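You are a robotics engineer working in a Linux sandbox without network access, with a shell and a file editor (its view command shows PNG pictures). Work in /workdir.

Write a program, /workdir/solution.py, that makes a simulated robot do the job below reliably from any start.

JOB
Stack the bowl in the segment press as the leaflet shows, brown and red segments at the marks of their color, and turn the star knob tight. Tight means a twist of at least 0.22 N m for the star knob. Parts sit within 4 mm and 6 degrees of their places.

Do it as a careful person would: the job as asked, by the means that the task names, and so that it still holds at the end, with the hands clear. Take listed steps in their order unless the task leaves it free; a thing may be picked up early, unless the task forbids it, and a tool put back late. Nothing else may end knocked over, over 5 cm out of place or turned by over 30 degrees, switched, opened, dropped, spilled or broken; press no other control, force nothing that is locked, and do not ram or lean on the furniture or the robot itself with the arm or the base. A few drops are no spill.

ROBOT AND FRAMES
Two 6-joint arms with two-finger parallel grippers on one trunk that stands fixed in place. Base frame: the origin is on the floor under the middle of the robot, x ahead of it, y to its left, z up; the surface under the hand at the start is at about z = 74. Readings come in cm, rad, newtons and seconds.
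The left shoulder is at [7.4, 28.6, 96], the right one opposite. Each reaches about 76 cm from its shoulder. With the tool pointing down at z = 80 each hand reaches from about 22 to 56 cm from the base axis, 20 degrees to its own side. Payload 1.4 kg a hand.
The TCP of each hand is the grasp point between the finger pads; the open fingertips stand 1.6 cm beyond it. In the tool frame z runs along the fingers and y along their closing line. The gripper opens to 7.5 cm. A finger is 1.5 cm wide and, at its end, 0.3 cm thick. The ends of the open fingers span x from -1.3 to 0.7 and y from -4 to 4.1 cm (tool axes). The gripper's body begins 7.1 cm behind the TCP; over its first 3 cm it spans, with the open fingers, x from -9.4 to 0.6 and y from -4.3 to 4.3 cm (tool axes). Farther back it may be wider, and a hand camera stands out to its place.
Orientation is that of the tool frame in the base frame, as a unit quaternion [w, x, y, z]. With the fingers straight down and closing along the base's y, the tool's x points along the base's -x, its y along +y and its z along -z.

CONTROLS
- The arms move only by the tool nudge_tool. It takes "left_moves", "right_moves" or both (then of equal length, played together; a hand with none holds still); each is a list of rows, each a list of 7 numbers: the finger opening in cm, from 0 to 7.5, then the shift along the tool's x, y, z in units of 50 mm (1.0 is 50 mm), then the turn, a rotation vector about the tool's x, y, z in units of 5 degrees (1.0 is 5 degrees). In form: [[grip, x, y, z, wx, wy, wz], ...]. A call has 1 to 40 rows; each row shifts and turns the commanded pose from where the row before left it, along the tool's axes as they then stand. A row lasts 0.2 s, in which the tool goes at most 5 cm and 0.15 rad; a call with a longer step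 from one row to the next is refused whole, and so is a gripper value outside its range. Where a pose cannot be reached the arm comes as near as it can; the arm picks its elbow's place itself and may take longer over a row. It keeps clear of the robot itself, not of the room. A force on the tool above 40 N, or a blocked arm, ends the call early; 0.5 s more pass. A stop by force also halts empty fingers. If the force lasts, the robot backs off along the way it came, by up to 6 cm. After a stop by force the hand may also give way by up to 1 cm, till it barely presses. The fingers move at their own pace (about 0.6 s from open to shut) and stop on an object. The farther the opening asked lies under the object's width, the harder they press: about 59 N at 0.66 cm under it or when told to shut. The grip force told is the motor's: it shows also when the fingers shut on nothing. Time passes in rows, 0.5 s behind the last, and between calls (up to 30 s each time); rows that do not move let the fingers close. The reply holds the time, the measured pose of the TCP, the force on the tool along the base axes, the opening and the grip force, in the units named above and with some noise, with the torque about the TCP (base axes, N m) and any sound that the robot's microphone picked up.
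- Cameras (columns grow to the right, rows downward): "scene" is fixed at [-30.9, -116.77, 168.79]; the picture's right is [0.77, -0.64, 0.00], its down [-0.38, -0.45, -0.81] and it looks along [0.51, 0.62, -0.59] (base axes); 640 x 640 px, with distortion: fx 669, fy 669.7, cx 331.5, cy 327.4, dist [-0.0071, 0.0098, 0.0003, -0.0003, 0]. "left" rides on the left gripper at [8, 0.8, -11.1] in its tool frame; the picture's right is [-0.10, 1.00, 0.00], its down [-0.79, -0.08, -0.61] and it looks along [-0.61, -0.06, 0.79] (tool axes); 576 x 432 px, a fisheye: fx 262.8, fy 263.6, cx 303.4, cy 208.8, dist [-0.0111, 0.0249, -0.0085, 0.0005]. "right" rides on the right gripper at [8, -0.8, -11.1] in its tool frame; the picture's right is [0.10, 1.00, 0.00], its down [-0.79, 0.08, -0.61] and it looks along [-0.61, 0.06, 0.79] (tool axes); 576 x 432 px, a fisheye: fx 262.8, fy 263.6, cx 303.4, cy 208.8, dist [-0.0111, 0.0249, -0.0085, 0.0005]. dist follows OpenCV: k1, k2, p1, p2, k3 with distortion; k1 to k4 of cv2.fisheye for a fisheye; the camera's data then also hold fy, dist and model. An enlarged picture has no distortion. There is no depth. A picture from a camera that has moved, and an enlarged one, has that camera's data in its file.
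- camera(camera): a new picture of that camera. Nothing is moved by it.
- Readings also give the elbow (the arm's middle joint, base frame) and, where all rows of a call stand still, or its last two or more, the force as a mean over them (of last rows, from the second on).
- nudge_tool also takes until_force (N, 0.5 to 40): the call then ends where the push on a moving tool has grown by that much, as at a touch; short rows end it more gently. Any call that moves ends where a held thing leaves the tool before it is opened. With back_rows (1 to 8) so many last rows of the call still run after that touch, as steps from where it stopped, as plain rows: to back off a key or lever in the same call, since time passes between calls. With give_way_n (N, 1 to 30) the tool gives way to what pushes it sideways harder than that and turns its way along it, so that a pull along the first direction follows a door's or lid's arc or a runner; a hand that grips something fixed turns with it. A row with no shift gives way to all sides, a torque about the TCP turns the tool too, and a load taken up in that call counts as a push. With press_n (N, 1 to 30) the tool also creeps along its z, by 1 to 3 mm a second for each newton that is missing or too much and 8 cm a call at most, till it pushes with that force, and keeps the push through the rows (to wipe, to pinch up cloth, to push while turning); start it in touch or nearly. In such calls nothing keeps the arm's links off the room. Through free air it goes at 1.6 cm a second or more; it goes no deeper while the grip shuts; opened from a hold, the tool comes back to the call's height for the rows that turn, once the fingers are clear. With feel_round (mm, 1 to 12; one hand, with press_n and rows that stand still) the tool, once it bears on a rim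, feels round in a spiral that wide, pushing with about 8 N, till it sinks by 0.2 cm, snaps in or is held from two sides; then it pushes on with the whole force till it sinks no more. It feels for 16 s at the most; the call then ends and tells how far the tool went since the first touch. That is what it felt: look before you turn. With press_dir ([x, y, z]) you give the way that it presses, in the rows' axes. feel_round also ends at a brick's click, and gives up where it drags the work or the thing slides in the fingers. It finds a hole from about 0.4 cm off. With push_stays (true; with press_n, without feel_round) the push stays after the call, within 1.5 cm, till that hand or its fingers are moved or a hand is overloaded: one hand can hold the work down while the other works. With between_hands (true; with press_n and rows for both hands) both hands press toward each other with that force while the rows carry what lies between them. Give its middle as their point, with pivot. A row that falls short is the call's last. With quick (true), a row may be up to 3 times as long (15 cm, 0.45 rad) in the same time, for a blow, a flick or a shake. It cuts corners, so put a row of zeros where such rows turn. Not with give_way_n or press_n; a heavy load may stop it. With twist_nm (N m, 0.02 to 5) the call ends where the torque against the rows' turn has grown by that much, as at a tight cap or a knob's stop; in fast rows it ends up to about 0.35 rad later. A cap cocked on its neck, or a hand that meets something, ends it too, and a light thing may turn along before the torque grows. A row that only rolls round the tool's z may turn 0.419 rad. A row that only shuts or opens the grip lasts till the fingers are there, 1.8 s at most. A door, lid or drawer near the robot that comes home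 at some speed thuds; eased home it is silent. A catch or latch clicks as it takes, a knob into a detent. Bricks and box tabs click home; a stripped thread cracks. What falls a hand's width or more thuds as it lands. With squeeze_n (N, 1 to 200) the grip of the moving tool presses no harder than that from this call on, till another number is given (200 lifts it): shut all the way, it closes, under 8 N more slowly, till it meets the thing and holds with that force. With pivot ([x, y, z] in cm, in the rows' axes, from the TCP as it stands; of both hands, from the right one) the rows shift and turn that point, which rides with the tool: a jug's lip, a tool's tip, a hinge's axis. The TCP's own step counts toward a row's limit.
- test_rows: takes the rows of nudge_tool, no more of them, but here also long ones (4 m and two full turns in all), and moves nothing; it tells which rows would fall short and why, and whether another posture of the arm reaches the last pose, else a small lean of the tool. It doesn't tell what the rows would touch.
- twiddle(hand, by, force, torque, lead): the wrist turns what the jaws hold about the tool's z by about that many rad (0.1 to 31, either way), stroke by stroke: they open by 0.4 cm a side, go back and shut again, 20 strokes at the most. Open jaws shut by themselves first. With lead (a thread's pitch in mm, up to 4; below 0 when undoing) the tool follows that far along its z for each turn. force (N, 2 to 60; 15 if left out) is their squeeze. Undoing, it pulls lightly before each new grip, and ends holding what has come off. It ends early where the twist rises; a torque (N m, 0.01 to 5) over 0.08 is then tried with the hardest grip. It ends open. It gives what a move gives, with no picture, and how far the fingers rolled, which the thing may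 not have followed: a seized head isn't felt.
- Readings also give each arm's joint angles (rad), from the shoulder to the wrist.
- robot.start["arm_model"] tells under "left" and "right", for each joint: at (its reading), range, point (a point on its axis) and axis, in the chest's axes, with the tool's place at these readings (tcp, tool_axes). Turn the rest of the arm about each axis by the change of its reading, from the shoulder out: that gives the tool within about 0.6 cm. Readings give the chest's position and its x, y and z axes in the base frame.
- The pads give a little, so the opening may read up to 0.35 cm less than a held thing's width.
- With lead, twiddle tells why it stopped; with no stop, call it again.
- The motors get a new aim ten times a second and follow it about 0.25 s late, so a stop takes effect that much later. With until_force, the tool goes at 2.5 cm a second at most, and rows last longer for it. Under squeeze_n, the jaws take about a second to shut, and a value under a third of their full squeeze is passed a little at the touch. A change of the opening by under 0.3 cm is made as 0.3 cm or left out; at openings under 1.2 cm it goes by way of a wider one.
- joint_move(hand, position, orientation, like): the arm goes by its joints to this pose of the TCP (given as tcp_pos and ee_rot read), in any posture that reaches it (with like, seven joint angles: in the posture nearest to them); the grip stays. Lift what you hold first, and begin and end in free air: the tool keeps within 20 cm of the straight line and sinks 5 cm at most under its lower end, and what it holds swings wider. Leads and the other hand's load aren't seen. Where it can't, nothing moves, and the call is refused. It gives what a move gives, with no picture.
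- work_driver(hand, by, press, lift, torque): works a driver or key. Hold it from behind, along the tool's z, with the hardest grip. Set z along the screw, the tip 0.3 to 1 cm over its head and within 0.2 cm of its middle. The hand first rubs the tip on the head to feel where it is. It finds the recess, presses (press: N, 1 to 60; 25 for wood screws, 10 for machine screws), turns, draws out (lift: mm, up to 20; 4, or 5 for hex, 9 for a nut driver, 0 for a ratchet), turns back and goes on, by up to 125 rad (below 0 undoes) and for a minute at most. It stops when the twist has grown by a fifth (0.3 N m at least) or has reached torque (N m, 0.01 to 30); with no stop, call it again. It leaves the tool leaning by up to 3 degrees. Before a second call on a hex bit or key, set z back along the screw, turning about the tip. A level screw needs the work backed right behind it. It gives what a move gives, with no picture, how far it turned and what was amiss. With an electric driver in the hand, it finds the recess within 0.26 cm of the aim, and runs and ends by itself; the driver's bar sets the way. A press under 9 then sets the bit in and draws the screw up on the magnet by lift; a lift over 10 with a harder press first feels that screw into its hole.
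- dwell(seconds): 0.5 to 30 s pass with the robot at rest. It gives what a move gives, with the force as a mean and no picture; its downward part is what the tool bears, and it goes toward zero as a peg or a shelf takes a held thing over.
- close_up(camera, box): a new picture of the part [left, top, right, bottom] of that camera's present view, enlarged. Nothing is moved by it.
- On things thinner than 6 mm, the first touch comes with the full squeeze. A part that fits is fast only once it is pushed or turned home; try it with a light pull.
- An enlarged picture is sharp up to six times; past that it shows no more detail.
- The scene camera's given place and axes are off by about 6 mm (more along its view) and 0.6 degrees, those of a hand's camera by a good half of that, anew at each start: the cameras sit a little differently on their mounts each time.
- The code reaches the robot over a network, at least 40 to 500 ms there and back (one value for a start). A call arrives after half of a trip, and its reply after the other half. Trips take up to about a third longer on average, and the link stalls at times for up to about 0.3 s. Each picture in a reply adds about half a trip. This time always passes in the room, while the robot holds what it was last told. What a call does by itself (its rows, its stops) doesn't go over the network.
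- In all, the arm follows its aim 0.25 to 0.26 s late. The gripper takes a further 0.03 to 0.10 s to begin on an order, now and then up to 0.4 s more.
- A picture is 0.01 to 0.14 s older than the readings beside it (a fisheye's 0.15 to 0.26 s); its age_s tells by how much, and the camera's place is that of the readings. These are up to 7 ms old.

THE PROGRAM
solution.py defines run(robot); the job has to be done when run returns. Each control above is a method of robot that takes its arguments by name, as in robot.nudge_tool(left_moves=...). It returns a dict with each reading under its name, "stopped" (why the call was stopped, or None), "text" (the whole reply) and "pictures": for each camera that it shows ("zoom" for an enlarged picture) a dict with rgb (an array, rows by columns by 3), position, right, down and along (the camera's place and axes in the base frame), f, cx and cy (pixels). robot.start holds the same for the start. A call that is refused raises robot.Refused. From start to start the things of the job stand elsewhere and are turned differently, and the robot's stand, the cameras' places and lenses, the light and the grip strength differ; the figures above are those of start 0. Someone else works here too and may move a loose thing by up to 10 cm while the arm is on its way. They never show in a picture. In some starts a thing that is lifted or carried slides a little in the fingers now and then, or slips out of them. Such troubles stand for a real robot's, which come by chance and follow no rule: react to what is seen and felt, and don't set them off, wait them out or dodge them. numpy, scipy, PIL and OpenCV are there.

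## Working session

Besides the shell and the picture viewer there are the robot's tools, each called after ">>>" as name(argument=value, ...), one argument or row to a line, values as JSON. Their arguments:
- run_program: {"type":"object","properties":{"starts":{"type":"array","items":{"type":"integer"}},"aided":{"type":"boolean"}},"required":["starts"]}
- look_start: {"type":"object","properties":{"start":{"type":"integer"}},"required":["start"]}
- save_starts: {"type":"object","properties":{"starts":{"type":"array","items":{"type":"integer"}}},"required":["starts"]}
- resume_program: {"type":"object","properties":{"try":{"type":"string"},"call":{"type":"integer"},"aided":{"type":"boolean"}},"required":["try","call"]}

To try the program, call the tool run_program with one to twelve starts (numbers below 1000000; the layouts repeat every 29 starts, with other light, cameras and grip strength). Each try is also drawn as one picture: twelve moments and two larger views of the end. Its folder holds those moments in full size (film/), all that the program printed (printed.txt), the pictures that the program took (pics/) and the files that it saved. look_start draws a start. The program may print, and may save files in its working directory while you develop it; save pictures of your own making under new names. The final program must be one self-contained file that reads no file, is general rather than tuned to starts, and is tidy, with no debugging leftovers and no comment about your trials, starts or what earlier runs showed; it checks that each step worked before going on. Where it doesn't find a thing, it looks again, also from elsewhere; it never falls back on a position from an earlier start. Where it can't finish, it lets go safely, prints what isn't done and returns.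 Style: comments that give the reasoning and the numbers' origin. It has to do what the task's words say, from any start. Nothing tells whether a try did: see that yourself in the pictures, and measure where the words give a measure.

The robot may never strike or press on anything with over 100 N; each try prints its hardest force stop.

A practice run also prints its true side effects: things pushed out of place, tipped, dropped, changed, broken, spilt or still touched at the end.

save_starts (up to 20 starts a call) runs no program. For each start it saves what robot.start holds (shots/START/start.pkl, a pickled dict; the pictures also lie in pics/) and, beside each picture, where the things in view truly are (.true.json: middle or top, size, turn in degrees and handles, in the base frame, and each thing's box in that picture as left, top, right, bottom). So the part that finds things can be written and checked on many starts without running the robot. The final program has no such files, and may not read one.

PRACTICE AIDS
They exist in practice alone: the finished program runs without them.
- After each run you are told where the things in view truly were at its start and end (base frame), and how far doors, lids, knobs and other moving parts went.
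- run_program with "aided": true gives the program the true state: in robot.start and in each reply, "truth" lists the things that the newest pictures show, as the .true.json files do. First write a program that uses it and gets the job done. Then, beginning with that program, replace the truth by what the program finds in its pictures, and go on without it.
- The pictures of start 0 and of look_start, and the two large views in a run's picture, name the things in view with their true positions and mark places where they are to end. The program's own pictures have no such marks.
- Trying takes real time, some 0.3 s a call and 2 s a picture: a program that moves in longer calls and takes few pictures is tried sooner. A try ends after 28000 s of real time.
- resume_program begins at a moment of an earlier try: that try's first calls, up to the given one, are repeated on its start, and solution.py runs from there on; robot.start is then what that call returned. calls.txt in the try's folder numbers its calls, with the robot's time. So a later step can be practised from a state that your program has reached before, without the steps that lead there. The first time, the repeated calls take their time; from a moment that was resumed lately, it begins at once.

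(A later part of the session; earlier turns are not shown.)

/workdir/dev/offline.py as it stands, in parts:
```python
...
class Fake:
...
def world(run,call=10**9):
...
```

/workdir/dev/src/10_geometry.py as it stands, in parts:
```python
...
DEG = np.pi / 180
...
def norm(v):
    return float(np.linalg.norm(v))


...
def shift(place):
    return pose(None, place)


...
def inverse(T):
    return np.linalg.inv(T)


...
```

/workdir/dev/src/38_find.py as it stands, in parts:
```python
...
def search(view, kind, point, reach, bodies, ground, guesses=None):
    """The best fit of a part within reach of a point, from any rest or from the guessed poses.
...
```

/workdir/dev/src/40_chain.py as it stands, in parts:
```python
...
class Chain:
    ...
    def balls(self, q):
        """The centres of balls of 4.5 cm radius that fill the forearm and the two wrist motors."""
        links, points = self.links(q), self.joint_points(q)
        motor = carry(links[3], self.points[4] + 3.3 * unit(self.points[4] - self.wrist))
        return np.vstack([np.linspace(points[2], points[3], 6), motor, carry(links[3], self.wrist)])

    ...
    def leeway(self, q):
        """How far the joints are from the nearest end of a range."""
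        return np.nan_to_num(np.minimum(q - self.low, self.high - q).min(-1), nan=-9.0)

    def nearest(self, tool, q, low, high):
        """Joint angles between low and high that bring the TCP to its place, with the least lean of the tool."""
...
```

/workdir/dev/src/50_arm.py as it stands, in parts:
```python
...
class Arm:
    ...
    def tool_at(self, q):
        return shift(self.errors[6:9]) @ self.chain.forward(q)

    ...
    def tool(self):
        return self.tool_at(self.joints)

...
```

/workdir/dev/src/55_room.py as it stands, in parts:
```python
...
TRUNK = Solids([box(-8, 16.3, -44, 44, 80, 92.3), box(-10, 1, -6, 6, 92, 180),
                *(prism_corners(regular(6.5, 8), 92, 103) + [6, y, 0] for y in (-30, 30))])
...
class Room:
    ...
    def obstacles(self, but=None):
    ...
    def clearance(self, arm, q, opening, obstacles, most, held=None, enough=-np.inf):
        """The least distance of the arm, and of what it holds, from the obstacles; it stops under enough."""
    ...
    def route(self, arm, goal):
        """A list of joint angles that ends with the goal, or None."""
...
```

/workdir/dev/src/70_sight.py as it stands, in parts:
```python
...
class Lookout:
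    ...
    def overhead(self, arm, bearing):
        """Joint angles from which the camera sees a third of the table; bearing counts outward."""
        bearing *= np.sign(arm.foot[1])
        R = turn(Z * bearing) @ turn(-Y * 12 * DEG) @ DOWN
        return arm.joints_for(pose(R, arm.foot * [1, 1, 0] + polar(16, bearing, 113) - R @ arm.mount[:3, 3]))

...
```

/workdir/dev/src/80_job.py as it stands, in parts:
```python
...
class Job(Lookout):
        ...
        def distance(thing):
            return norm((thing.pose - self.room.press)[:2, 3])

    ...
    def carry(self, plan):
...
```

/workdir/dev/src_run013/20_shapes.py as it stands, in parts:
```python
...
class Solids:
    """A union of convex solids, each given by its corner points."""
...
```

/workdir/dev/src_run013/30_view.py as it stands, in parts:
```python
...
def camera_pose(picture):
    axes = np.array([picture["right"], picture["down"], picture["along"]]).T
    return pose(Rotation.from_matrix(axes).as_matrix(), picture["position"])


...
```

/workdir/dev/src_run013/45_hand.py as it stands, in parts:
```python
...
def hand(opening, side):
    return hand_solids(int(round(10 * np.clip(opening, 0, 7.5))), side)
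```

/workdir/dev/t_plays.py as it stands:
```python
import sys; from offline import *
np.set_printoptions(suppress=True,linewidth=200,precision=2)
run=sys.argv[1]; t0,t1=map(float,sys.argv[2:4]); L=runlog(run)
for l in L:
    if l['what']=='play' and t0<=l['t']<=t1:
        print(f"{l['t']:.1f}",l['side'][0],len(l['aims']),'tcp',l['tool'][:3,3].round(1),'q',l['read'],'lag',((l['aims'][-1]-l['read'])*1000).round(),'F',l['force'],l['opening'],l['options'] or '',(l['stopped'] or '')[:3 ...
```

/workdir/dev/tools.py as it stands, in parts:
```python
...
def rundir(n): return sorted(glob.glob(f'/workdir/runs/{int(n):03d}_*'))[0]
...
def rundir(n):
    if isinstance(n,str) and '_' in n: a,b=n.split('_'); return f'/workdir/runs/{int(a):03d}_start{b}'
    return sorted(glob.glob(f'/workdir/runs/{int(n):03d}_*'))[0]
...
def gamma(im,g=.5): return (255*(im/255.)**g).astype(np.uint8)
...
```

```bash
cd /workdir/dev; head -8 ../runs/019_start17/scan.txt | cut -c1-260; cat > t_scan.py <<'E'
from offline import *
import re
np.set_printoptions(suppress=True,linewidth=220,precision=1)
rows=[]
for run in ('19_17','19_3'):
    R,start=pickle.load(open(rundir(run)+'/scan.pkl','rb')); job=Job(Fake(start))
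    for side,qs,t in R:
        arm=job.arms[side=='right']; arm.errors[:]=0
        m=re.search(r'rows? ([0-9, to\-and]+)\(',t)
        nums=[]
        if m:
            for part in re.split(r',|and',m.group(1)):
                x=[int(v) for v in re.findall(r'\d+',part)]
                if x: nums+=list(range(x[0],x[-1]+1))
        nums=[n for n in nums]
        first=min(nums) if nums else None
        rows.append((arm,qs,first,t))
pickle.dump([(a.side,q,f,t) for a,q,f,t in rows],open('/tmp/scan.pkl','wb'))
def parts(arm,q):
    T=arm.tool_at(q); H=hand(4.5,arm.side); out=[]
    groups={'fing':range(0,8),'body':[8],'cam':[9],'stalk':[10],'motor':[11],'sock':[12]}
    for k,g in groups.items():
        S=CACHE.setdefault((k,arm.side),None) or CACHE.__setitem__((k,arm.side),Solids([H.corners[i] for i in g])) or CACHE[(k,arm.side)]
        p=carry(T,S.skin); d=TRUNK.distance(p); out.append((d.min(),k,p[d.argmin()]))
    b=arm.chain.balls(q); d=TRUNK.distance(b)-4.5; out.append((d.min(),'ball%d'%d.argmin(),b[d.argmin()]))
    return sorted(out,key=lambda o:o[0])
CACHE={}
if __name__=='__main__':
    res=[]
    for arm,qs,f,t in rows:
        if f is not None and f<=10: res.append(('early',0,f'{f} {t[:120]}')); continue
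        q=qs[f-1] if f else qs[-1]; p=parts(arm,q)
        res.append((p[0][1],p[0][0],f"{'hit' if f else 'FREE'} {p[0][2]} next {p[1][1]} {p[1][0]:.1f} q {q}"))
    for r in sorted(res): print(r[0],round(r[1],1),r[2])
E
python3 t_scan.py > /tmp/o.txt; wc -l /tmp/o.txt; cut -c1-110 /tmp/o.txt | awk 'NR%2==0' | head -120
```

```text
left [ 0. 22. 89.] 12 :: every row is in reach
right [  0. -47.  84.] 18 :: right hand would fall short: row 30, 31, 32, 33, 34, 35, 36, 37, 38, 39 (row 30: the arm would meet the robot's body; short by 0.5 cm and 0.0 rad; no clear posture reaches the last pose from here; it 
left [ 0. -8. 80.] 39 :: left hand would fall short: row 27, 28, 29, 30, 31, 32, 33, 34, 35, 36, 37, 38, 39 (row 27: the arm would meet the robot's body; short by 0.3 cm and 0.0 rad; no clear posture reaches the last pose fro
right [  0. -30.  79.] 0 :: right hand would fall short: row 29, 30, 31, 32, 33, 34, 35, 36, 37, 38, 39 (row 29: the arm would meet the robot's body; short by 0.4 cm and 0.0 rad; no clear posture reaches the last pose from here)
left [ 0. 38. 87.] 0 :: left hand would fall short: row 32, 33 (row 32: the arm would meet the robot's body; short by 0.7 cm and 0.0 rad; no clear posture reaches the last pose from here; it does with the tool turned by [0.0
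right [ 0. -5. 76.] 0 :: right hand would fall short: row 28, 29, 30, 31, 32, 33, 34, 35, 36, 37, 38, 39 (row 28: the arm would meet the robot's body; short by 0.4 cm and 0.0 rad; no clear posture reaches the last pose from h
left [ 0. -9. 86.] 43 :: every row is in reach
right [  0. -46.  81.] 0 :: right hand would fall short: row 32, 33, 34, 35, 36, 37, 38, 39 (row 32: the arm would meet the robot's body; short by 0.4 cm and 0.0 rad; no clear posture reaches the last pose from here)
220 /tmp/o.txt
ball4 -1.0 FREE [ 12.5 -29.  106.5] next body -0.7 q [ 0.1 -0.4  3.   0.3  2.4  1.6]
ball7 -3.2 FREE [17.6 40.5 89.7] next motor -2.4 q [-0.7  0.3  3.  -0.5  1.2  1.6]
ball7 -2.2 FREE [18.6 45.  91. ] next motor -1.2 q [-0.9  0.3  2.9 -0.6  1.4 -1.7]
ball7 -1.9 hit [ 18.9 -46.3  94.1] next fing -0.5 q [-0.9  0.2  2.6  0.5  1.2  0.8]
ball7 -1.2 FREE [ 19.6 -30.7  91.7] next motor -0.1 q [-0.1  0.   3.  -0.1  1.8 -1.8]
ball7 -0.7 hit [20.1 13.9 93. ] next cam -0.2 q [ 0.9  0.2  2.8 -0.5  1.5 -0.2]
body -1.6 hit [ 14.7 -33.5  88.4] next fing -1.0 q [-0.4 -0.5  2.9  0.5  1.1  1.8]
body -1.1 hit [15.2 42.2 88.3] next fing -0.8 q [-0.9  0.2  2.5  0.8  1.   1.4]
body -0.8 FREE [15.5 39.4 91.3] next fing -0.7 q [-0.8 -0.2  2.5  1.3  1.1  1.2]
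body 0.1 FREE [16.3  1.5 92.4] next fing 0.6 q [ 1.2 -0.   2.4  0.2  2.1  2. ]
body 0.3 FREE [ 16.6 -16.9  90.6] next fing 0.3 q [0.8 0.  2.4 0.7 1.6 1. ]
cam -5.4 hit [ 10.9 -26.3  86.7] next stalk -4.3 q [0.3 0.2 2.7 0.4 1.5 0.1]
cam -5.4 FREE [10.9 -0.2 86.9] next stalk -4.4 q [1.1 0.4 2.1 0.5 1.8 1.3]
cam -5.1 FREE [11.2  6.3 87.1] next stalk -4.0 q [0.9 0.4 2.3 0.5 1.6 1.1]
cam -5.0 hit [ 11.3 -21.4  87.3] next stalk -3.8 q [0.4 0.4 2.5 0.4 1.3 0.2]
cam -4.4 hit [11.9 -7.5 87.7] next stalk -3.4 q [0.7 0.4 2.4 0.5 1.5 1.4]
cam -4.4 FREE [11.  39.6 87.6] next stalk -3.1 q [-1.3  0.3  2.5  0.4  1.6  0.3]
cam -4.0 FREE [ 12.3 -18.2  88.3] next stalk -2.2 q [0.7 0.2 2.5 0.5 1.6 0.4]
cam -3.8 hit [11.6 -6.5 88.5] next stalk -2.6 q [ 0.8  0.5  2.5 -0.2  0.8  1.2]
cam -3.5 FREE [12.8 40.4 88.8] next stalk -2.4 q [-1.1  0.2  2.4  0.5  2.1  0.3]
cam -3.4 hit [ 12.8 -27.8  88.9] next stalk -2.5 q [ 0.5  0.2  2.6  0.5  1.4 -0.2]
cam -3.3 hit [11.2 35.2 89. ] next stalk -1.5 q [-0.5  0.   2.6  0.5  1.6 -0. ]
cam -3.2 hit [13.1 34.6 89.1] next stalk -1.5 q [ 0.  -0.2  2.7  0.7  1.2 -0.6]
cam -3.0 FREE [10.7 40.9 89.3] next stalk -1.3 q [-1.1  0.1  2.5  0.5  1.5 -0.1]
cam -2.9 FREE [ 13.3 -22.9  89.4] next stalk -1.1 q [0.6 0.1 2.5 0.5 1.6 0.2]
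cam -2.7 hit [10.8 41.1 89.6] next stalk -0.9 q [-0.4 -0.1  2.7  0.5  1.6 -0.8]
cam -2.6 hit [13.5 27.  89.7] next stalk -1.6 q [ 0.4 -0.8  2.8  0.4  1.2 -0.2]
cam -2.5 hit [ 12.4 -25.5  89.8] next stalk -1.5 q [0.5 0.6 2.4 0.9 2.  0.4]
cam -2.2 FREE [ 10.8 -39.1  90.1] next stalk -0.4 q [-1.2  0.1  2.5  0.6  1.6  0.3]
cam -2.1 hit [ 11.1 -20.5  90.2] next fing -0.6 q [0.8 0.1 2.5 0.6 1.6 0.4]
cam -2.0 hit [ 14.3 -21.8  90. ] next stalk -0.9 q [-0.2 -0.   2.7  0.4  1.6  0.9]
cam -1.9 hit [14.3  1.1 90.4] next stalk -0.9 q [1.2 0.8 1.4 0.9 1.6 0.3]
cam -1.8 FREE [13.9 37.4 90.5] next stalk -0.1 q [-0.9 -0.2  2.6  0.5  1.7  0.2]
cam -1.8 FREE [  9.5 -41.6  90.5] next stalk -0.6 q [-0.9  0.3  2.4  0.7  1.5 -0.3]
cam -1.7 hit [ 10.  -31.6 101. ] next stalk -1.0 q [-0.5 -0.3  2.4  1.1  1.6  0.2]
cam -1.4 hit [14.9 41.4 88. ] next fing -0.2 q [ 0.   0.1  2.8  0.3  1.6 -1. ]
cam -1.3 hit [14.8 -3.8 91. ] next fing -0.6 q [1.2 0.9 1.1 1.1 1.6 0.2]
cam -1.1 hit [ 15.2 -13.8  91.2] next fing -0.9 q [ 0.3 -0.2  2.7  0.7  1.6  1.5]
cam -1.0 hit [ 13.9 -31.2  91.3] next stalk 0.9 q [-0.4 -0.1  2.6  0.6  1.3  0.1]
cam -0.8 FREE [ 15.5 -32.6  86.1] next stalk -0.6 q [-0.2 -0.5  2.9 -0.1  1.5 -0.1]
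cam -0.6 hit [10.5 26.5 97.2] next stalk 0.9 q [ 0.2 -0.2  2.5  0.8  1.6  0.3]
cam -0.4 hit [ 15.9 -25.7  87.6] next fing -0.2 q [-0.4  0.1  2.7  0.4  1.8  0.8]
cam -0.4 hit [15.9  5.4 82.4] next stalk 0.5 q [ 1.1  0.5  2.1 -0.   1.6  0.1]
cam -0.3 FREE [ 8.4 43.7 89.4] next stalk 0.5 q [-0.8  0.2  2.5  0.4  1.6 -0.6]
cam -0.1 hit [ 15.4 -28.1  92.2] next stalk 1.2 q [-0.1 -0.6  2.7  0.5  1.   0. ]
cam 0.1 hit [16.4  4.4 81.5] next stalk 0.7 q [ 0.8  0.4  2.6 -0.6  1.7  1.1]
cam 0.2 hit [16.5 -6.3 85.2] next stalk 1.1 q [ 0.8  0.2  2.5 -0.4  1.5  0.6]
cam 0.4 hit [ 16.7 -11.   79.7] next stalk 0.8 q [1.1 0.7 1.9 0.4 2.2 1.7]
fing -4.9 FREE [11.  24.3 87.4] next cam -0.4 q [ 0.5 -0.3  2.5  1.1  1.5  0.5]
fing -4.6 FREE [11.7 11.4 87.4] next cam 3.1 q [ 1.1 -0.1  2.3  1.   1.6  0.3]
fing -3.8 hit [12.5 15.7 88. ] next body -3.3 q [ 1.3  0.8  1.3  1.   1.7 -0.8]
fing -3.8 hit [12.3 37.4 88.5] next body -3.4 q [-0.8  0.3  2.4  1.   1.3  1.6]
fing -3.5 FREE [11.8 40.1 88.8] next body -0.7 q [-0.1 -0.3  2.6  1.1  2.2 -0.7]
fing -3.5 FREE [12.7 39.1 88.8] next body -2.3 q [-1.   0.3  2.3  1.3  1.3  0.7]
fing -3.4 FREE [10.8 -9.8 88.9] next body 4.7 q [ 1.3 -0.   2.2  1.   1.6 -0.3]
fing -3.3 hit [10.7 19.3 89. ] next ball7 0.3 q [ 0.8 -0.6  2.5  1.2  1.6  1.9]
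fing -3.2 hit [13.1 37.6 89.1] next ball7 -2.4 q [-0.9 -1.   2.8  0.9  1.5  0.6]
fing -3.1 FREE [ 13.1 -39.1  89.2] next body -0.5 q [-1.2 -0.3  2.6  1.   1.2  0.7]
fing -2.9 FREE [13.4 39.  88.7] next body 2.5 q [-0.6 -0.4  2.5  1.   1.6 -1.2]
fing -2.8 hit [13.5  0.8 89.1] next body -2.5 q [ 1.1  0.3  2.2  0.7  1.6 -0.8]
fing -2.8 FREE [13.4  8.8 89.5] next body -1.8 q [ 1.   0.   2.4  0.6  1.5 -1.3]
fing -2.7 hit [13.6 -9.6 89.6] next body 0.0 q [ 1.3  0.6  1.5  1.   1.6 -0.6]
fing -2.6 hit [ 13.7 -41.3  89.6] next body -2.2 q [-0.9 -0.2  2.6  0.8  1.3  1. ]
fing -2.5 hit [13.8 33.7 89.6] next body 0.6 q [-0.7 -0.6  2.5  1.2  1.6  1.1]
fing -2.5 hit [13.5 26.1 89.8] next body 0.1 q [ 0.7 -0.6  2.5  1.2  1.6 -0.7]
fing -2.4 hit [ 13.7 -26.1  89.9] next body -1.3 q [ 0.8 -0.2  2.6  1.   1.9 -0.3]
fing -2.4 FREE [ 13.9 -41.5  89.8] next body 3.7 q [-1.  -0.3  2.4  1.   1.6  1.2]
fing -2.2 FREE [10.5 -9.2 90.1] next ball3 4.8 q [ 1.3  0.   2.1  1.1  1.6 -0.3]
fing -2.1 hit [ 14.2 -37.   90. ] next body -0.7 q [-0.3 -0.6  2.7  0.8  1.7 -1.1]
fing -2.1 FREE [  9.3 -39.8  90.2] next body 2.5 q [-0.5 -0.2  2.4  1.3  1.8 -1.2]
fing -2.0 hit [14.1 33.5 90.3] next body 0.5 q [-0.3 -0.5  2.7  1.   1.6 -2. ]
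fing -2.0 hit [14.3 -3.1 87.4] next body 1.9 q [0.8 0.4 1.9 1.  1.1 0.3]
fing -1.9 hit [14.4 37.5 89.9] next body -0.0 q [-0.6 -0.2  2.5  0.9  1.6  0.5]
fing -1.8 hit [14.5 42.  88.9] next body -1.6 q [-0.8 -0.1  2.6  0.7  1.6  1.2]
fing -1.8 hit [ 14.5 -42.2  89.8] next body 0.5 q [-0.9 -0.1  2.4  0.8  1.6  0.5]
fing -1.7 hit [ 14.6 -14.   90.3] next body -1.5 q [ 0.7 -0.1  2.5  0.7  1.6  1.8]
fing -1.7 hit [14.6  4.1 90. ] next body -1.3 q [1.  0.2 2.2 0.8 1.5 1.9]
fing -1.6 hit [14.7  1.  87. ] next body -1.4 q [ 1.   0.4  2.1  0.4  1.2 -1.7]
fing -1.6 hit [ 14.7 -42.3  89.8] next body -1.2 q [-1.1 -0.1  2.6  0.6  1.6  1.2]
fing -1.5 FREE [ 14.6 -15.4  90.8] next body 2.7 q [ 1.1 -0.5  2.6  0.8  1.7 -1.2]
fing -1.4 FREE [ 9.2 42.6 90.7] next body 5.3 q [-1.1 -0.4  2.4  1.1  1.6 -1. ]
fing -1.4 FREE [14.9 -1.4 90.4] next body 2.4 q [1.1 0.2 2.  0.9 1.5 0.7]
fing -1.3 FREE [14.9 -6.2 91. ] next body 0.4 q [ 0.9 -0.3  2.6  0.5  1.4  2. ]
fing -1.3 FREE [ 12.8 -42.7  90.8] next body 0.1 q [-1.1 -0.2  2.5  0.8  1.6 -2. ]
fing -1.2 FREE [14.8 -6.5 91.1] next body 1.8 q [ 1.2  0.2  2.   1.   1.6 -1.5]
fing -1.2 hit [ 15.1 -38.7  88.2] next cam -0.8 q [-0.   0.1  2.4  1.3  2.3  0.8]
fing -1.1 FREE [13.  42.7 91.2] next body 4.2 q [-1.  -0.3  2.4  1.1  1.6 -1.6]
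fing -1.1 hit [15.2 29.5 90.1] next body -0.7 q [ 0.  -0.2  2.6  0.9  1.9  1.4]
fing -1.1 hit [ 15.2 -35.3  90.8] next body 1.0 q [-0.4 -0.3  2.5  0.9  1.6 -0.8]
fing -1.0 FREE [ 14.9 -11.2  91.3] next body 3.2 q [ 1.2 -0.4  2.5  0.7  1.6 -1.5]
fing -0.8 FREE [ 15.4 -40.4  91.5] next body 1.2 q [-1.1 -0.5  2.6  0.7  1.2  0.6]
fing -0.8 hit [ 15.5 -20.1  85. ] next body -0.6 q [ 0.5  0.1  2.7  0.4  1.6 -1.8]
fing -0.7 FREE [ 15.6 -17.3  91.5] next body 0.2 q [ 0.9 -0.3  2.5  1.3  1.9 -1.5]
fing -0.7 hit [15.6 25.3 81.7] next body -0.0 q [ 0.3 -0.1  2.6  0.8  1.5  0.5]
fing -0.6 hit [15.7  8.7 85.5] next body -0.3 q [ 0.8  0.2  2.5  0.4  1.3 -1.4]
fing -0.5 FREE [ 15.  -43.5  91.4] next body 2.4 q [-0.8  0.1  2.2  1.3  1.7 -1.5]
fing -0.5 hit [ 15.8 -43.2  89.1] next body -0.2 q [-0.7  0.2  2.3  1.   1.6 -1.6]
fing -0.5 hit [15.8 39.2 84.4] next body 0.6 q [-0.7  0.3  2.2  1.2  1.3 -0.5]
fing -0.4 hit [ 15.9 -41.1  85.5] next body -0.2 q [-0.5 -0.   2.7  0.5  1.6 -1.7]
fing -0.4 hit [15.9  1.9 85.6] next body -0.2 q [ 1.1  0.5  2.   0.6  1.6 -0.2]
fing -0.3 hit [16.  29.3 83.1] next body 3.0 q [ 0.2  0.4  2.3  1.1  1.4 -1.2]
fing -0.3 hit [ 15.6 -43.7  87.8] next body -0.2 q [-1.   0.1  2.5  0.6  1.6  1.1]
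fing -0.3 hit [ 16.  -12.9  80.4] next body 1.2 q [0.8 0.9 1.9 1.2 1.5 0. ]
fing -0.3 hit [ 16.  -19.4  84.8] next body 0.2 q [ 1.2  1.   1.1  1.1  1.3 -0.5]
fing -0.1 hit [16.2 41.  80.2] next body 1.7 q [-0.8  0.7  2.1  1.1  1.7  1.2]
fing -0.1 hit [ 16.2 -34.6  84.3] next body 0.4 q [-0.1  0.2  2.6  0.6  1.6 -1.2]
fing 0.0 hit [16.3 35.3 83.4] next cam 0.1 q [-0.2  0.1  2.4  0.9  1.6  0. ]
fing 0.1 FREE [16.4  7.  92.3] next ball0 4.1 q [ 1.3  0.6  1.3  1.2  1.6 -1.6]
fing 0.2 hit [ 16.1 -27.5  79.8] next cam 4.4 q [ 0.2  0.9  2.   1.2  1.7 -0.1]
motor -1.5 FREE [14.7 16.4 90.8] next ball5 -1.3 q [ 0.8  0.4  2.9 -1.1  1.9 -0.9]
```

```bash
cd /workdir/dev; cat > t_trunk.py <<'E'
from offline import *
s=pickle.load(open('/workdir/shots/3/start.pkl','rb')); p=s['pictures']['scene']
C=camera_pose(p); im=gamma(p['rgb'],.55).copy(); k=2; im=cv2.resize(im,None,fx=k,fy=k,interpolation=cv2.INTER_CUBIC)
def pr(P):
    L=carry(inverse(C),P); return (L[:,:2]/L[:,2:]*p['f']+[p['cx'],p['cy']])*k
for z,col in((92.3,(255,0,0)),(86,(0,255,0)),(80,(0,255,255))):
    P=np.array([[-8,-44,z],[16.3,-44,z],[16.3,44,z],[-8,44,z]]); cv2.polylines(im,[pr(P).astype(np.int32)],True,col,1)
Image.fromarray(im[350:1150,100:1100]).save('/tmp/a.png')
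E
python3 t_trunk.py
```

```text
(no output)
```

View /tmp/a.png

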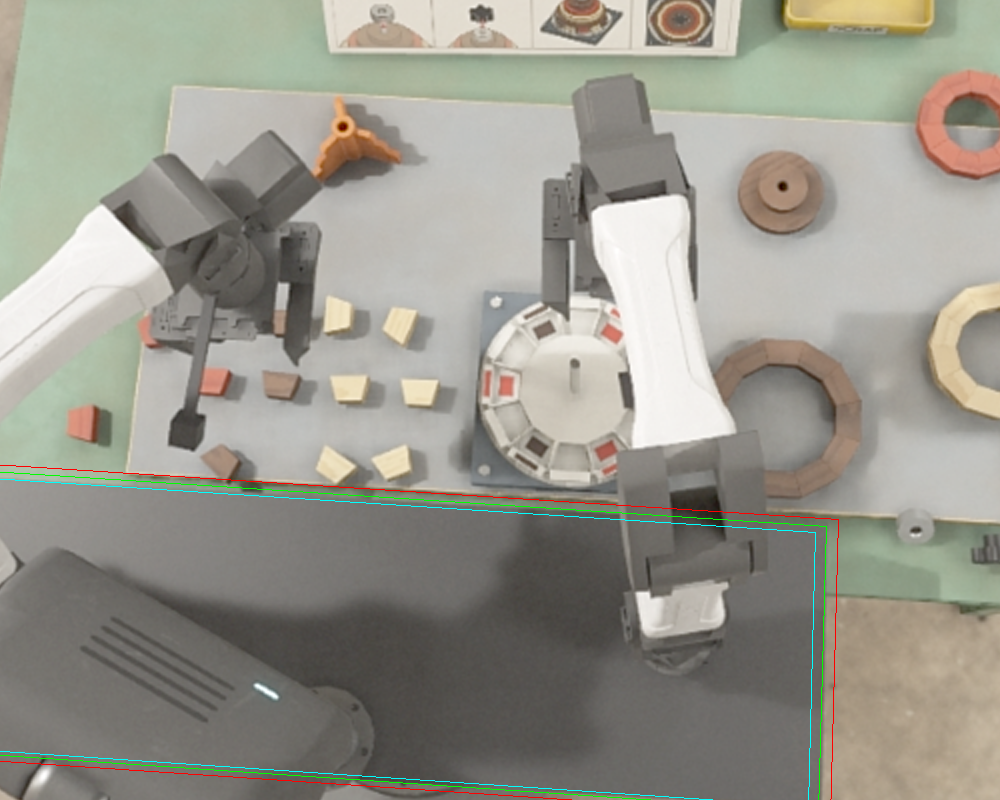

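```bash
cd /workdir/dev; cat > t_scan2.py <<'E'
from t_scan import *
from scipy.optimize import minimize
D=[]
for arm,qs,f,t in rows:
    if f is not None and f<=10: continue
    m=re.search(r'short by ([\d.]+) cm',t); sh=float(m.group(1)) if m else 0
    body='body' in t
    def pts(q):
        T=arm.tool_at(q); H=hand(4.5,arm.side)
        return [carry(T,CACHE[(k,arm.side)].skin) for k in KS]+[arm.chain.balls(q)]
    KS=['fing','body','cam','stalk','motor','sock']; parts(arm,qs[-1])
    D.append(dict(hit=f is not None and body,free=[pts(q) for q in qs[10:(f-1 if f else None)][::-1][:12:3]],at=pts(qs[f-1]) if f else None,short=sh,q=qs[(f or 0)-1],t=t))
print(len(D),sum(d['hit'] for d in D))
def sd(P,p):
    fx,hw,top,bot,tr,tt=p[:6]
    d=np.abs(P-[ (fx-8)/2,0,(top+bot)/2])-[(fx+8)/2,hw,(top-bot)/2]; a=np.linalg.norm(np.maximum(d,0),axis=1)+np.minimum(d.max(1),0)
    r=np.hypot(P[:,0]-6,np.abs(P[:,1])-30); d=np.c_[r-tr,P[:,2]-tt,top-P[:,2]]; b=np.linalg.norm(np.maximum(d,0),axis=1)+np.minimum(d.max(1),0)
    return np.minimum(a,b)
def cl(G,p,all=False):
    v=[sd(P,p).min()-m for P,m in zip(G,[p[6],p[7],p[8],p[8],p[9],p[7],p[10]])]
    return (min(v),int(np.argmin(v))) if all else min(v)
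def cost(p):
    c=0
    for d in D:
        if d['free']: c+=min(min(min(cl(G,p) for G in d['free'][:2]),0)**2,2)
        if d['hit']: c+=min(max(cl(d['at'],p),0)**2,2)
    return c+.01*np.square(p[6:10]).sum()
for d in D:
    for G in d['free']+([d['at']] if d['at'] else []):
        for i in range(6): G[i]=G[i][np.argsort(G[i][:,0])[:len(G[i])//2+1]][::2] if len(G[i])>150 else G[i]
p=np.array([16,43.5,86,80,5.5,100,0,0,0,0,4.]); r=minimize(cost,p,method='Powell',options=dict(maxfev=450,xtol=.05)); p=r.x; print(p,r.fun)
for d in D:
    a=cl(d['free'][0],p,True) if d['free'] else (9,0); b=cl(d['at'],p,True) if d['hit'] else None
    if a[0]<-.4 or (b and b[0]>.3): print('free',np.round(a,1),'hit',b and np.round(b,1),d['short'],d['q'],(d['at'] or d['free'][0])[6][-2:].ravel())
E
time python3 t_scan2.py
```

```text
220 127
[ 16.4  43.9  85.7  79.5   6.  100.3   0.1  -0.7  -0.2  -0.    4.1] 9.325514829933637
free [1. 0.] hit [0.7 0. ] 0.3 [ 1.   0.4  2.1  0.4  1.2 -1.7] [26.5 -3.9 98.7 22.9  2.1 97.1]
free [0.9 2. ] hit [0.4 2. ] 0.6 [-0.5 -0.   2.8 -0.3  1.5 -0.4] [ 29.   42.9 101.6  24.3  40.3  96.7]
free [-0.8  2. ] hit [-1.3  2. ] 0.5 [ 0.  -0.2  2.7  0.4  1.4 -0.2] [30.3 29.7 99.7 23.2 29.8 98.4]
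free [0.9 2. ] hit [0.4 2. ] 0.4 [-0.4 -0.1  2.6  0.6  1.3  0.1] [ 31.4 -40.   99.8  24.6 -37.3  99.3]
free [-1.  2.] hit [-1.5  2. ] 0.5 [-0.4  0.1  2.7  0.3  1.5  0. ] [ 29.1 -41.1  94.4  22.6 -38.   94.2]
free [-0.8  2. ] hit [-1.3  2. ] 0.5 [-0.1 -0.4  2.9  0.3  0.9 -0.2] [ 27.3  32.  101.1  20.7  31.4  98.2]
free [-0.5  2. ] hit None 0 [-1.3  0.3  2.4  0.2  1.1  0.3] [ 16.2 -61.7  93.5  14.  -54.8  92.6]
free [0.6 2. ] hit [0.3 2. ] 0.5 [-0.6  0.4  2.6 -0.4  2.1 -0.2] [ 33.4 -47.   94.4  28.2 -43.8  90.5]
free [1.3 2. ] hit [0.8 2. ] 0.3 [ 0.4  0.1  2.5  0.9  2.1 -0.1] [30.8 18.3 96.4 24.6 21.2 98.6]
free [1.7 2. ] hit [1.2 2. ] 0.6 [-0.1 -0.6  2.7  0.5  1.   0. ] [ 28.  -32.3 108.9  21.9 -31.7 105. ]
free [0.9 0. ] hit [0.4 0. ] 0.5 [ 0.1 -0.2  2.7  0.6  1.6 -1.9] [28.3 27.9 97.9 21.1 28.5 97.9]
free [1.1 2. ] hit [0.6 2. ] 0.5 [1.1 0.7 1.9 0.4 2.2 1.7] [ 26.4 -11.5  93.1  23.3  -5.1  91.6]
free [0.9 0. ] hit [0.5 0. ] 0.3 [-0.5 -0.2  2.5  1.3  1.3  1.7] [ 26.4 -39.9 100.5  20.6 -37.1 103.6]
free [-1.  2.] hit [-1.5  2. ] 0.5 [0.3 0.2 2.7 0.4 1.5 0.1] [ 31.  -22.1  92.1  24.1 -24.3  92.6]
free [0.3 0. ] hit [0.3 0. ] 0.4 [-0.9 -0.2  2.6  0.8  1.3  1. ] [ 21.4 -49.2  99.1  16.9 -43.5  99.6]
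free [0.9 2. ] hit [0.4 2. ] 0.4 [ 0.8  0.2  2.5 -0.4  1.5  0.6] [ 29.1  -5.  102.4  25.8  -8.6  97.1]
real	1m10.250s
user	1m10.239s
sys	0m0.054s
```

```bash
cd /workdir/dev; cat > t_route.py <<'E'
import sys; from offline import *
np.set_printoptions(suppress=True,linewidth=200,precision=2)
job=world(sys.argv[1]); room=job.room; arm=job.arms[int(sys.argv[2])]
print(arm.joints,arm.leeway(arm.joints),arm.tool[:3,3],arm.opening,arm.grip)
names=['ground','press']+[t.kind.name for t in room.things if not t.lost]+['table','trunk','behind']
ob=room.obstacles()
for dz in (0,1,2,4,6,9,12):
    q=arm.nearest(shift(Z*dz)@arm.tool,arm.joints)
    c=sorted((round(room.clearance(arm,q,max(arm.opening,arm.grip),[o],5),2),n) for o,n in zip(ob,names))[:3]
    print(dz,arm.tool_at(q)[:3,3],c)
for g in (4.9,0,3):
    arm.grip=g; print(g,room.route(arm,job.overhead(arm,55*DEG)))
E
python3 t_route.py 17_5 1; python3 t_route.py 17_25 1
```

```text
[ 0.82 -0.01  2.46  0.57  2.16 -1.81] 0.2478479023831286 [ 32.8  -19.92  88.89] 3.14 4.199999999999999
0 [ 32.8  -19.92  88.89] [(np.float64(1.59), 'press'), (np.float64(1.73), 'spider'), (np.float64(2.48), 'trunk')]
1 [ 32.8  -19.92  89.89] [(np.float64(1.66), 'press'), (np.float64(2.33), 'spider'), (np.float64(3.0), 'trunk')]
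2 [ 32.8  -19.92  90.89] [(np.float64(1.68), 'press'), (np.float64(3.0), 'trunk'), (np.float64(3.29), 'spider')]
4 [ 32.8  -19.92  92.89] [(np.float64(1.69), 'press'), (np.float64(3.04), 'trunk'), (5, 'base disc')]
6 [ 32.8  -19.92  94.89] [(np.float64(2.6), 'press'), (np.float64(3.93), 'trunk'), (5, 'base disc')]
9 [ 32.8  -19.92  97.89] [(np.float64(4.87), 'trunk'), (np.float64(4.99), 'press'), (5, 'base disc')]
12 [ 32.8  -19.92 100.89] [(5, 'base disc'), (5, 'behind'), (5, 'ground')]
4.9 None
0 [array([ 0.96, -0.04,  2.13,  0.91,  1.73, -1.94]), array([ 1.08, -0.09,  2.16,  0.61,  1.66, -1.41]), array([-0.89, -0.09,  1.52,  1.32,  1.57, -0.39]), array([-0.95, -0.06,  1.61,  1.38,  1.57,  0.01])]
3 [array([ 0.96, -0.04,  2.13,  0.91,  1.73, -1.94]), array([ 1.08, -0.09,  2.16,  0.61,  1.66, -1.41]), array([-0.89, -0.09,  1.52,  1.32,  1.57, -0.39]), array([-0.95, -0.06,  1.61,  1.38,  1.57,  0.01])]
[ 0.69  0.08  2.31  0.75  1.57 -0.78] 0.6994154255742806 [ 23.32 -18.91  84.94] 4.9 4.9
0 [ 23.32 -18.91  84.94] [(np.float64(1.16), 'press'), (np.float64(1.93), 'trunk'), (np.float64(2.95), 'walnut segment')]
1 [ 23.32 -18.91  85.94] [(np.float64(1.21), 'press'), (np.float64(1.97), 'trunk'), (np.float64(3.95), 'walnut segment')]
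2 [ 23.32 -18.91  86.94] [(np.float64(1.22), 'press'), (np.float64(1.79), 'trunk'), (np.float64(4.95), 'walnut segment')]
4 [ 23.32 -18.91  88.94] [(np.float64(1.77), 'press'), (np.float64(2.18), 'trunk'), (5, 'base disc')]
6 [ 23.32 -18.91  90.94] [(np.float64(2.63), 'press'), (np.float64(2.73), 'trunk'), (5, 'base disc')]
9 [ 23.32 -18.91  93.94] [(np.float64(3.1), 'press'), (np.float64(3.69), 'trunk'), (5, 'base disc')]
12 [ 23.32 -18.91  96.94] [(np.float64(4.02), 'press'), (np.float64(4.08), 'trunk'), (5, 'base disc')]
4.9 None
0 None
3 None
```

```bash
cd /workdir/dev; python3 t_plays.py 17_17 400 420 | cut -c1-200;python3 t_plays.py 17_17 494 504 | cut -c1-200; python3 t_plays.py 17_17 531 553 | cut -c1-200; python3 show.py 17_17 4 400 93 95 101 102 104 105 106 107 108 109 110 112
```

```text
402.5 r 33 tcp [ 21.5 -51.6 104.4] q [-0.92 -0.04  1.62  1.39  1.58 -0.03] lag [ -6. -26.  15.  21. -18. -12.] F [ 4.97 -3.61  3.34] 4.91  
406.5 l 17 tcp [40.  26.6 80.8] q [-0.23  0.8   1.68  1.02  1.06  1.04] lag [  6.  24.  14. -18. -23.   8.] F [1.   1.25 2.94] 5.23  
407.6 l 2 tcp [39.7 26.3 78.8] q [-0.22  0.86  1.68  0.99  1.05  1.04] lag [  6.  21.  18. -32. -25.   6.] F [-0.4  0.8  2.2] 5.23  
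409.0 l 4 tcp [39.8 26.5 76.5] q [-0.23  0.92  1.68  0.92  1.05  1.03] lag [ -5.  19.  18. -26. -20.  -8.] F [ 0.95 -0.76  2.86] 5.23  
410.2 l 3 tcp [40.  26.4 76.3] q [-0.23  0.92  1.68  0.91  1.04  1.03] lag [ -5.  26.  14. -19. -23. -10.] F [ 1.13 -0.48  3.3 ] 5.23  
411.4 l 3 tcp [40.  26.4 76.3] q [-0.23  0.92  1.68  0.91  1.04  1.03] lag [ -5.  28.  14. -19. -26.  -9.] F [ 1.17 -0.18  2.94] 5.23  
412.6 l 3 tcp [39.8 26.3 76.2] q [-0.23  0.93  1.68  0.91  1.03  1.03] lag [ -5.  23.  15. -20. -22. -10.] F [ 0.82 -0.65  3.  ] 5.23  
414.1 l 1 tcp [39.9 26.2 76.4] q [-0.24  0.93  1.68  0.91  1.01  1.03] lag [ -0.  22.  15. -26.  -2.  -5.] F [-0.01 -0.65  3.89] 3.08 {'squeeze_n': 50} 
417.1 l 9 tcp [39.8 26.  80.3] q [-0.24  0.83  1.68  1.01  1.    1.03] lag [ -1. -50. -26.  36.  13.  -4.] F [ 1.5  0.4 -0.5] 0.0  stopped in row 6 (left hand): 
417.9 l 1 tcp [39.8 26.  80.3] q [-0.24  0.83  1.68  1.01  1.    1.03] lag [-0.  0. -1.  1.  0. -0.] F [ 1.01  0.3  -0.35] 0.0  
419.0 l 1 tcp [39.8 26.  80.3] q [-0.24  0.84  1.68  1.02  1.    1.02] lag [-1. -2.  3. -4. -1.  1.] F [ 0.37  0.19 -0.04] 5.19  
494.4 l 39 tcp [39.2 25.  80.7] q [-0.07  0.51  1.99  0.76  0.85 -1.64] lag [  6.  21.  14. -19. -19. -10.] F [0.81 0.96 3.32] 5.19  
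495.5 l 2 tcp [39.  25.1 78.7] q [-0.06  0.56  2.01  0.7   0.88 -1.64] lag [  7.  21.  14. -30.  22. -11.] F [0.8 0.5 2.9] 5.19  
496.9 l 4 tcp [39.  25.2 76.3] q [-0.06  0.62  2.02  0.62  0.88 -1.64] lag [  7.  20.  13. -24.  17.  17.] F [1.02 1.22 3.2 ] 5.19  
498.1 l 3 tcp [39.2 25.1 76.2] q [-0.06  0.62  2.02  0.61  0.88 -1.63] lag [  5.  23.  14. -21.  15.   7.] F [0.69 1.34 3.46] 5.19  
499.3 l 3 tcp [39.2 25.1 76. ] q [-0.06  0.63  2.02  0.61  0.88 -1.63] lag [  5.  20.  14. -21.  20.   8.] F [0.21 1.03 3.36] 5.19  
500.8 l 1 tcp [39.2 25.1 76. ] q [-0.06  0.63  2.02  0.6   0.88 -1.63] lag [  5.  21.  14. -21.  20.   8.] F [0.63 1.57 4.14] 3.24 {'squeeze_n': 50} 
503.1 l 9 tcp [39.2 25.2 80.4] q [-0.06  0.51  1.98  0.76  0.89 -1.63] lag [  5. -31. -18.  20.  15.   7.] F [-1.54  0.65 -4.66] 3.24  
531.6 r 41 tcp [34.6 10.2 81.7] q [ 1.04  1.08  0.84  1.28  1.54 -1.64] lag [ 31.  40. -90.  29.  11.  -1.] F [ -6.97 -12.88   0.37] 4.21  
532.6 r 1 tcp [34.1  9.5 80. ] q [ 1.04  1.06  0.95  1.21  1.55 -1.64] lag [ 29. -40. -20. -11.  15.  21.] F [ 7.9 10.9 -0.8] 4.21  
534.7 r 8 tcp [34.2  9.9 77.6] q [ 1.04  1.08  1.    1.11  1.55 -1.64] lag [ 26.  38. -35.  20. -13.  19.] F [-2.74 -5.46  6.38] 4.17  
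535.9 r 3 tcp [34.2  9.9 77.6] q [ 1.04  1.08  1.    1.11  1.55 -1.64] lag [ 33.  36. -64.  28. -15.  21.] F [ -5.55 -11.37   3.24] 4.17  
537.1 r 3 tcp [34.2  9.9 77.7] q [ 1.04  1.08  1.    1.11  1.55 -1.64] lag [ 34.  36. -62.  33. -14.  25.] F [-3.39 -8.42  3.39] 4.17  
538.3 r 3 tcp [34.2  9.9 77.6] q [ 1.04  1.09  1.    1.12  1.55 -1.64] lag [ 33.  34. -61.  37. -14.  28.] F [-4.62 -9.72  3.37] 4.21  
539.3 r 1 tcp [34.2  9.9 77.6] q [ 1.04  1.09  1.    1.11  1.55 -1.64] lag [ 33.  33. -61.  38. -14.  27.] F [-4.39 -9.97  2.75] 2.11 {'squeeze_n': 50} 
541.7 r 9 tcp [34.   9.2 81. ] q [ 1.03  1.04  0.95  1.23  1.54 -1.63] lag [ 23. -44. -64.  45. -12.  26.] F [ 0.35  0.48 -4.01] 2.11  
546.7 r 18 tcp [33.3 -8.6 81. ] q [ 0.81  0.85  1.41  1.19  1.7  -0.71] lag [ 19. -51.  -7.   6.  13.  30.] F [ 6.19  7.86 -2.3 ] 2.11  
549.6 r 10 tcp [33.4 -9.1 79. ] q [ 0.8   0.89  1.44  1.13  1.71 -0.71] lag [ 20.  50.   6. -40.   6.  18.] F [-1.81  2.13 12.69] 2.11  
550.6 r 1 tcp [33.6 -9.2 77.7] q [ 0.8   0.92  1.44  1.1   1.72 -0.71] lag [ 19.  17.   8. -13. -10.  18.] F [-0.88  2.02  8.67] 3.71  
553.0 r 9 tcp [ 34.4 -10.3  81.3] q [ 0.76  0.85  1.4   1.21  1.73 -0.74] lag [ 23. -50. -40.  43.  13.   4.] F [-0.63  1.28 -4.3 ] 3.71  
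```

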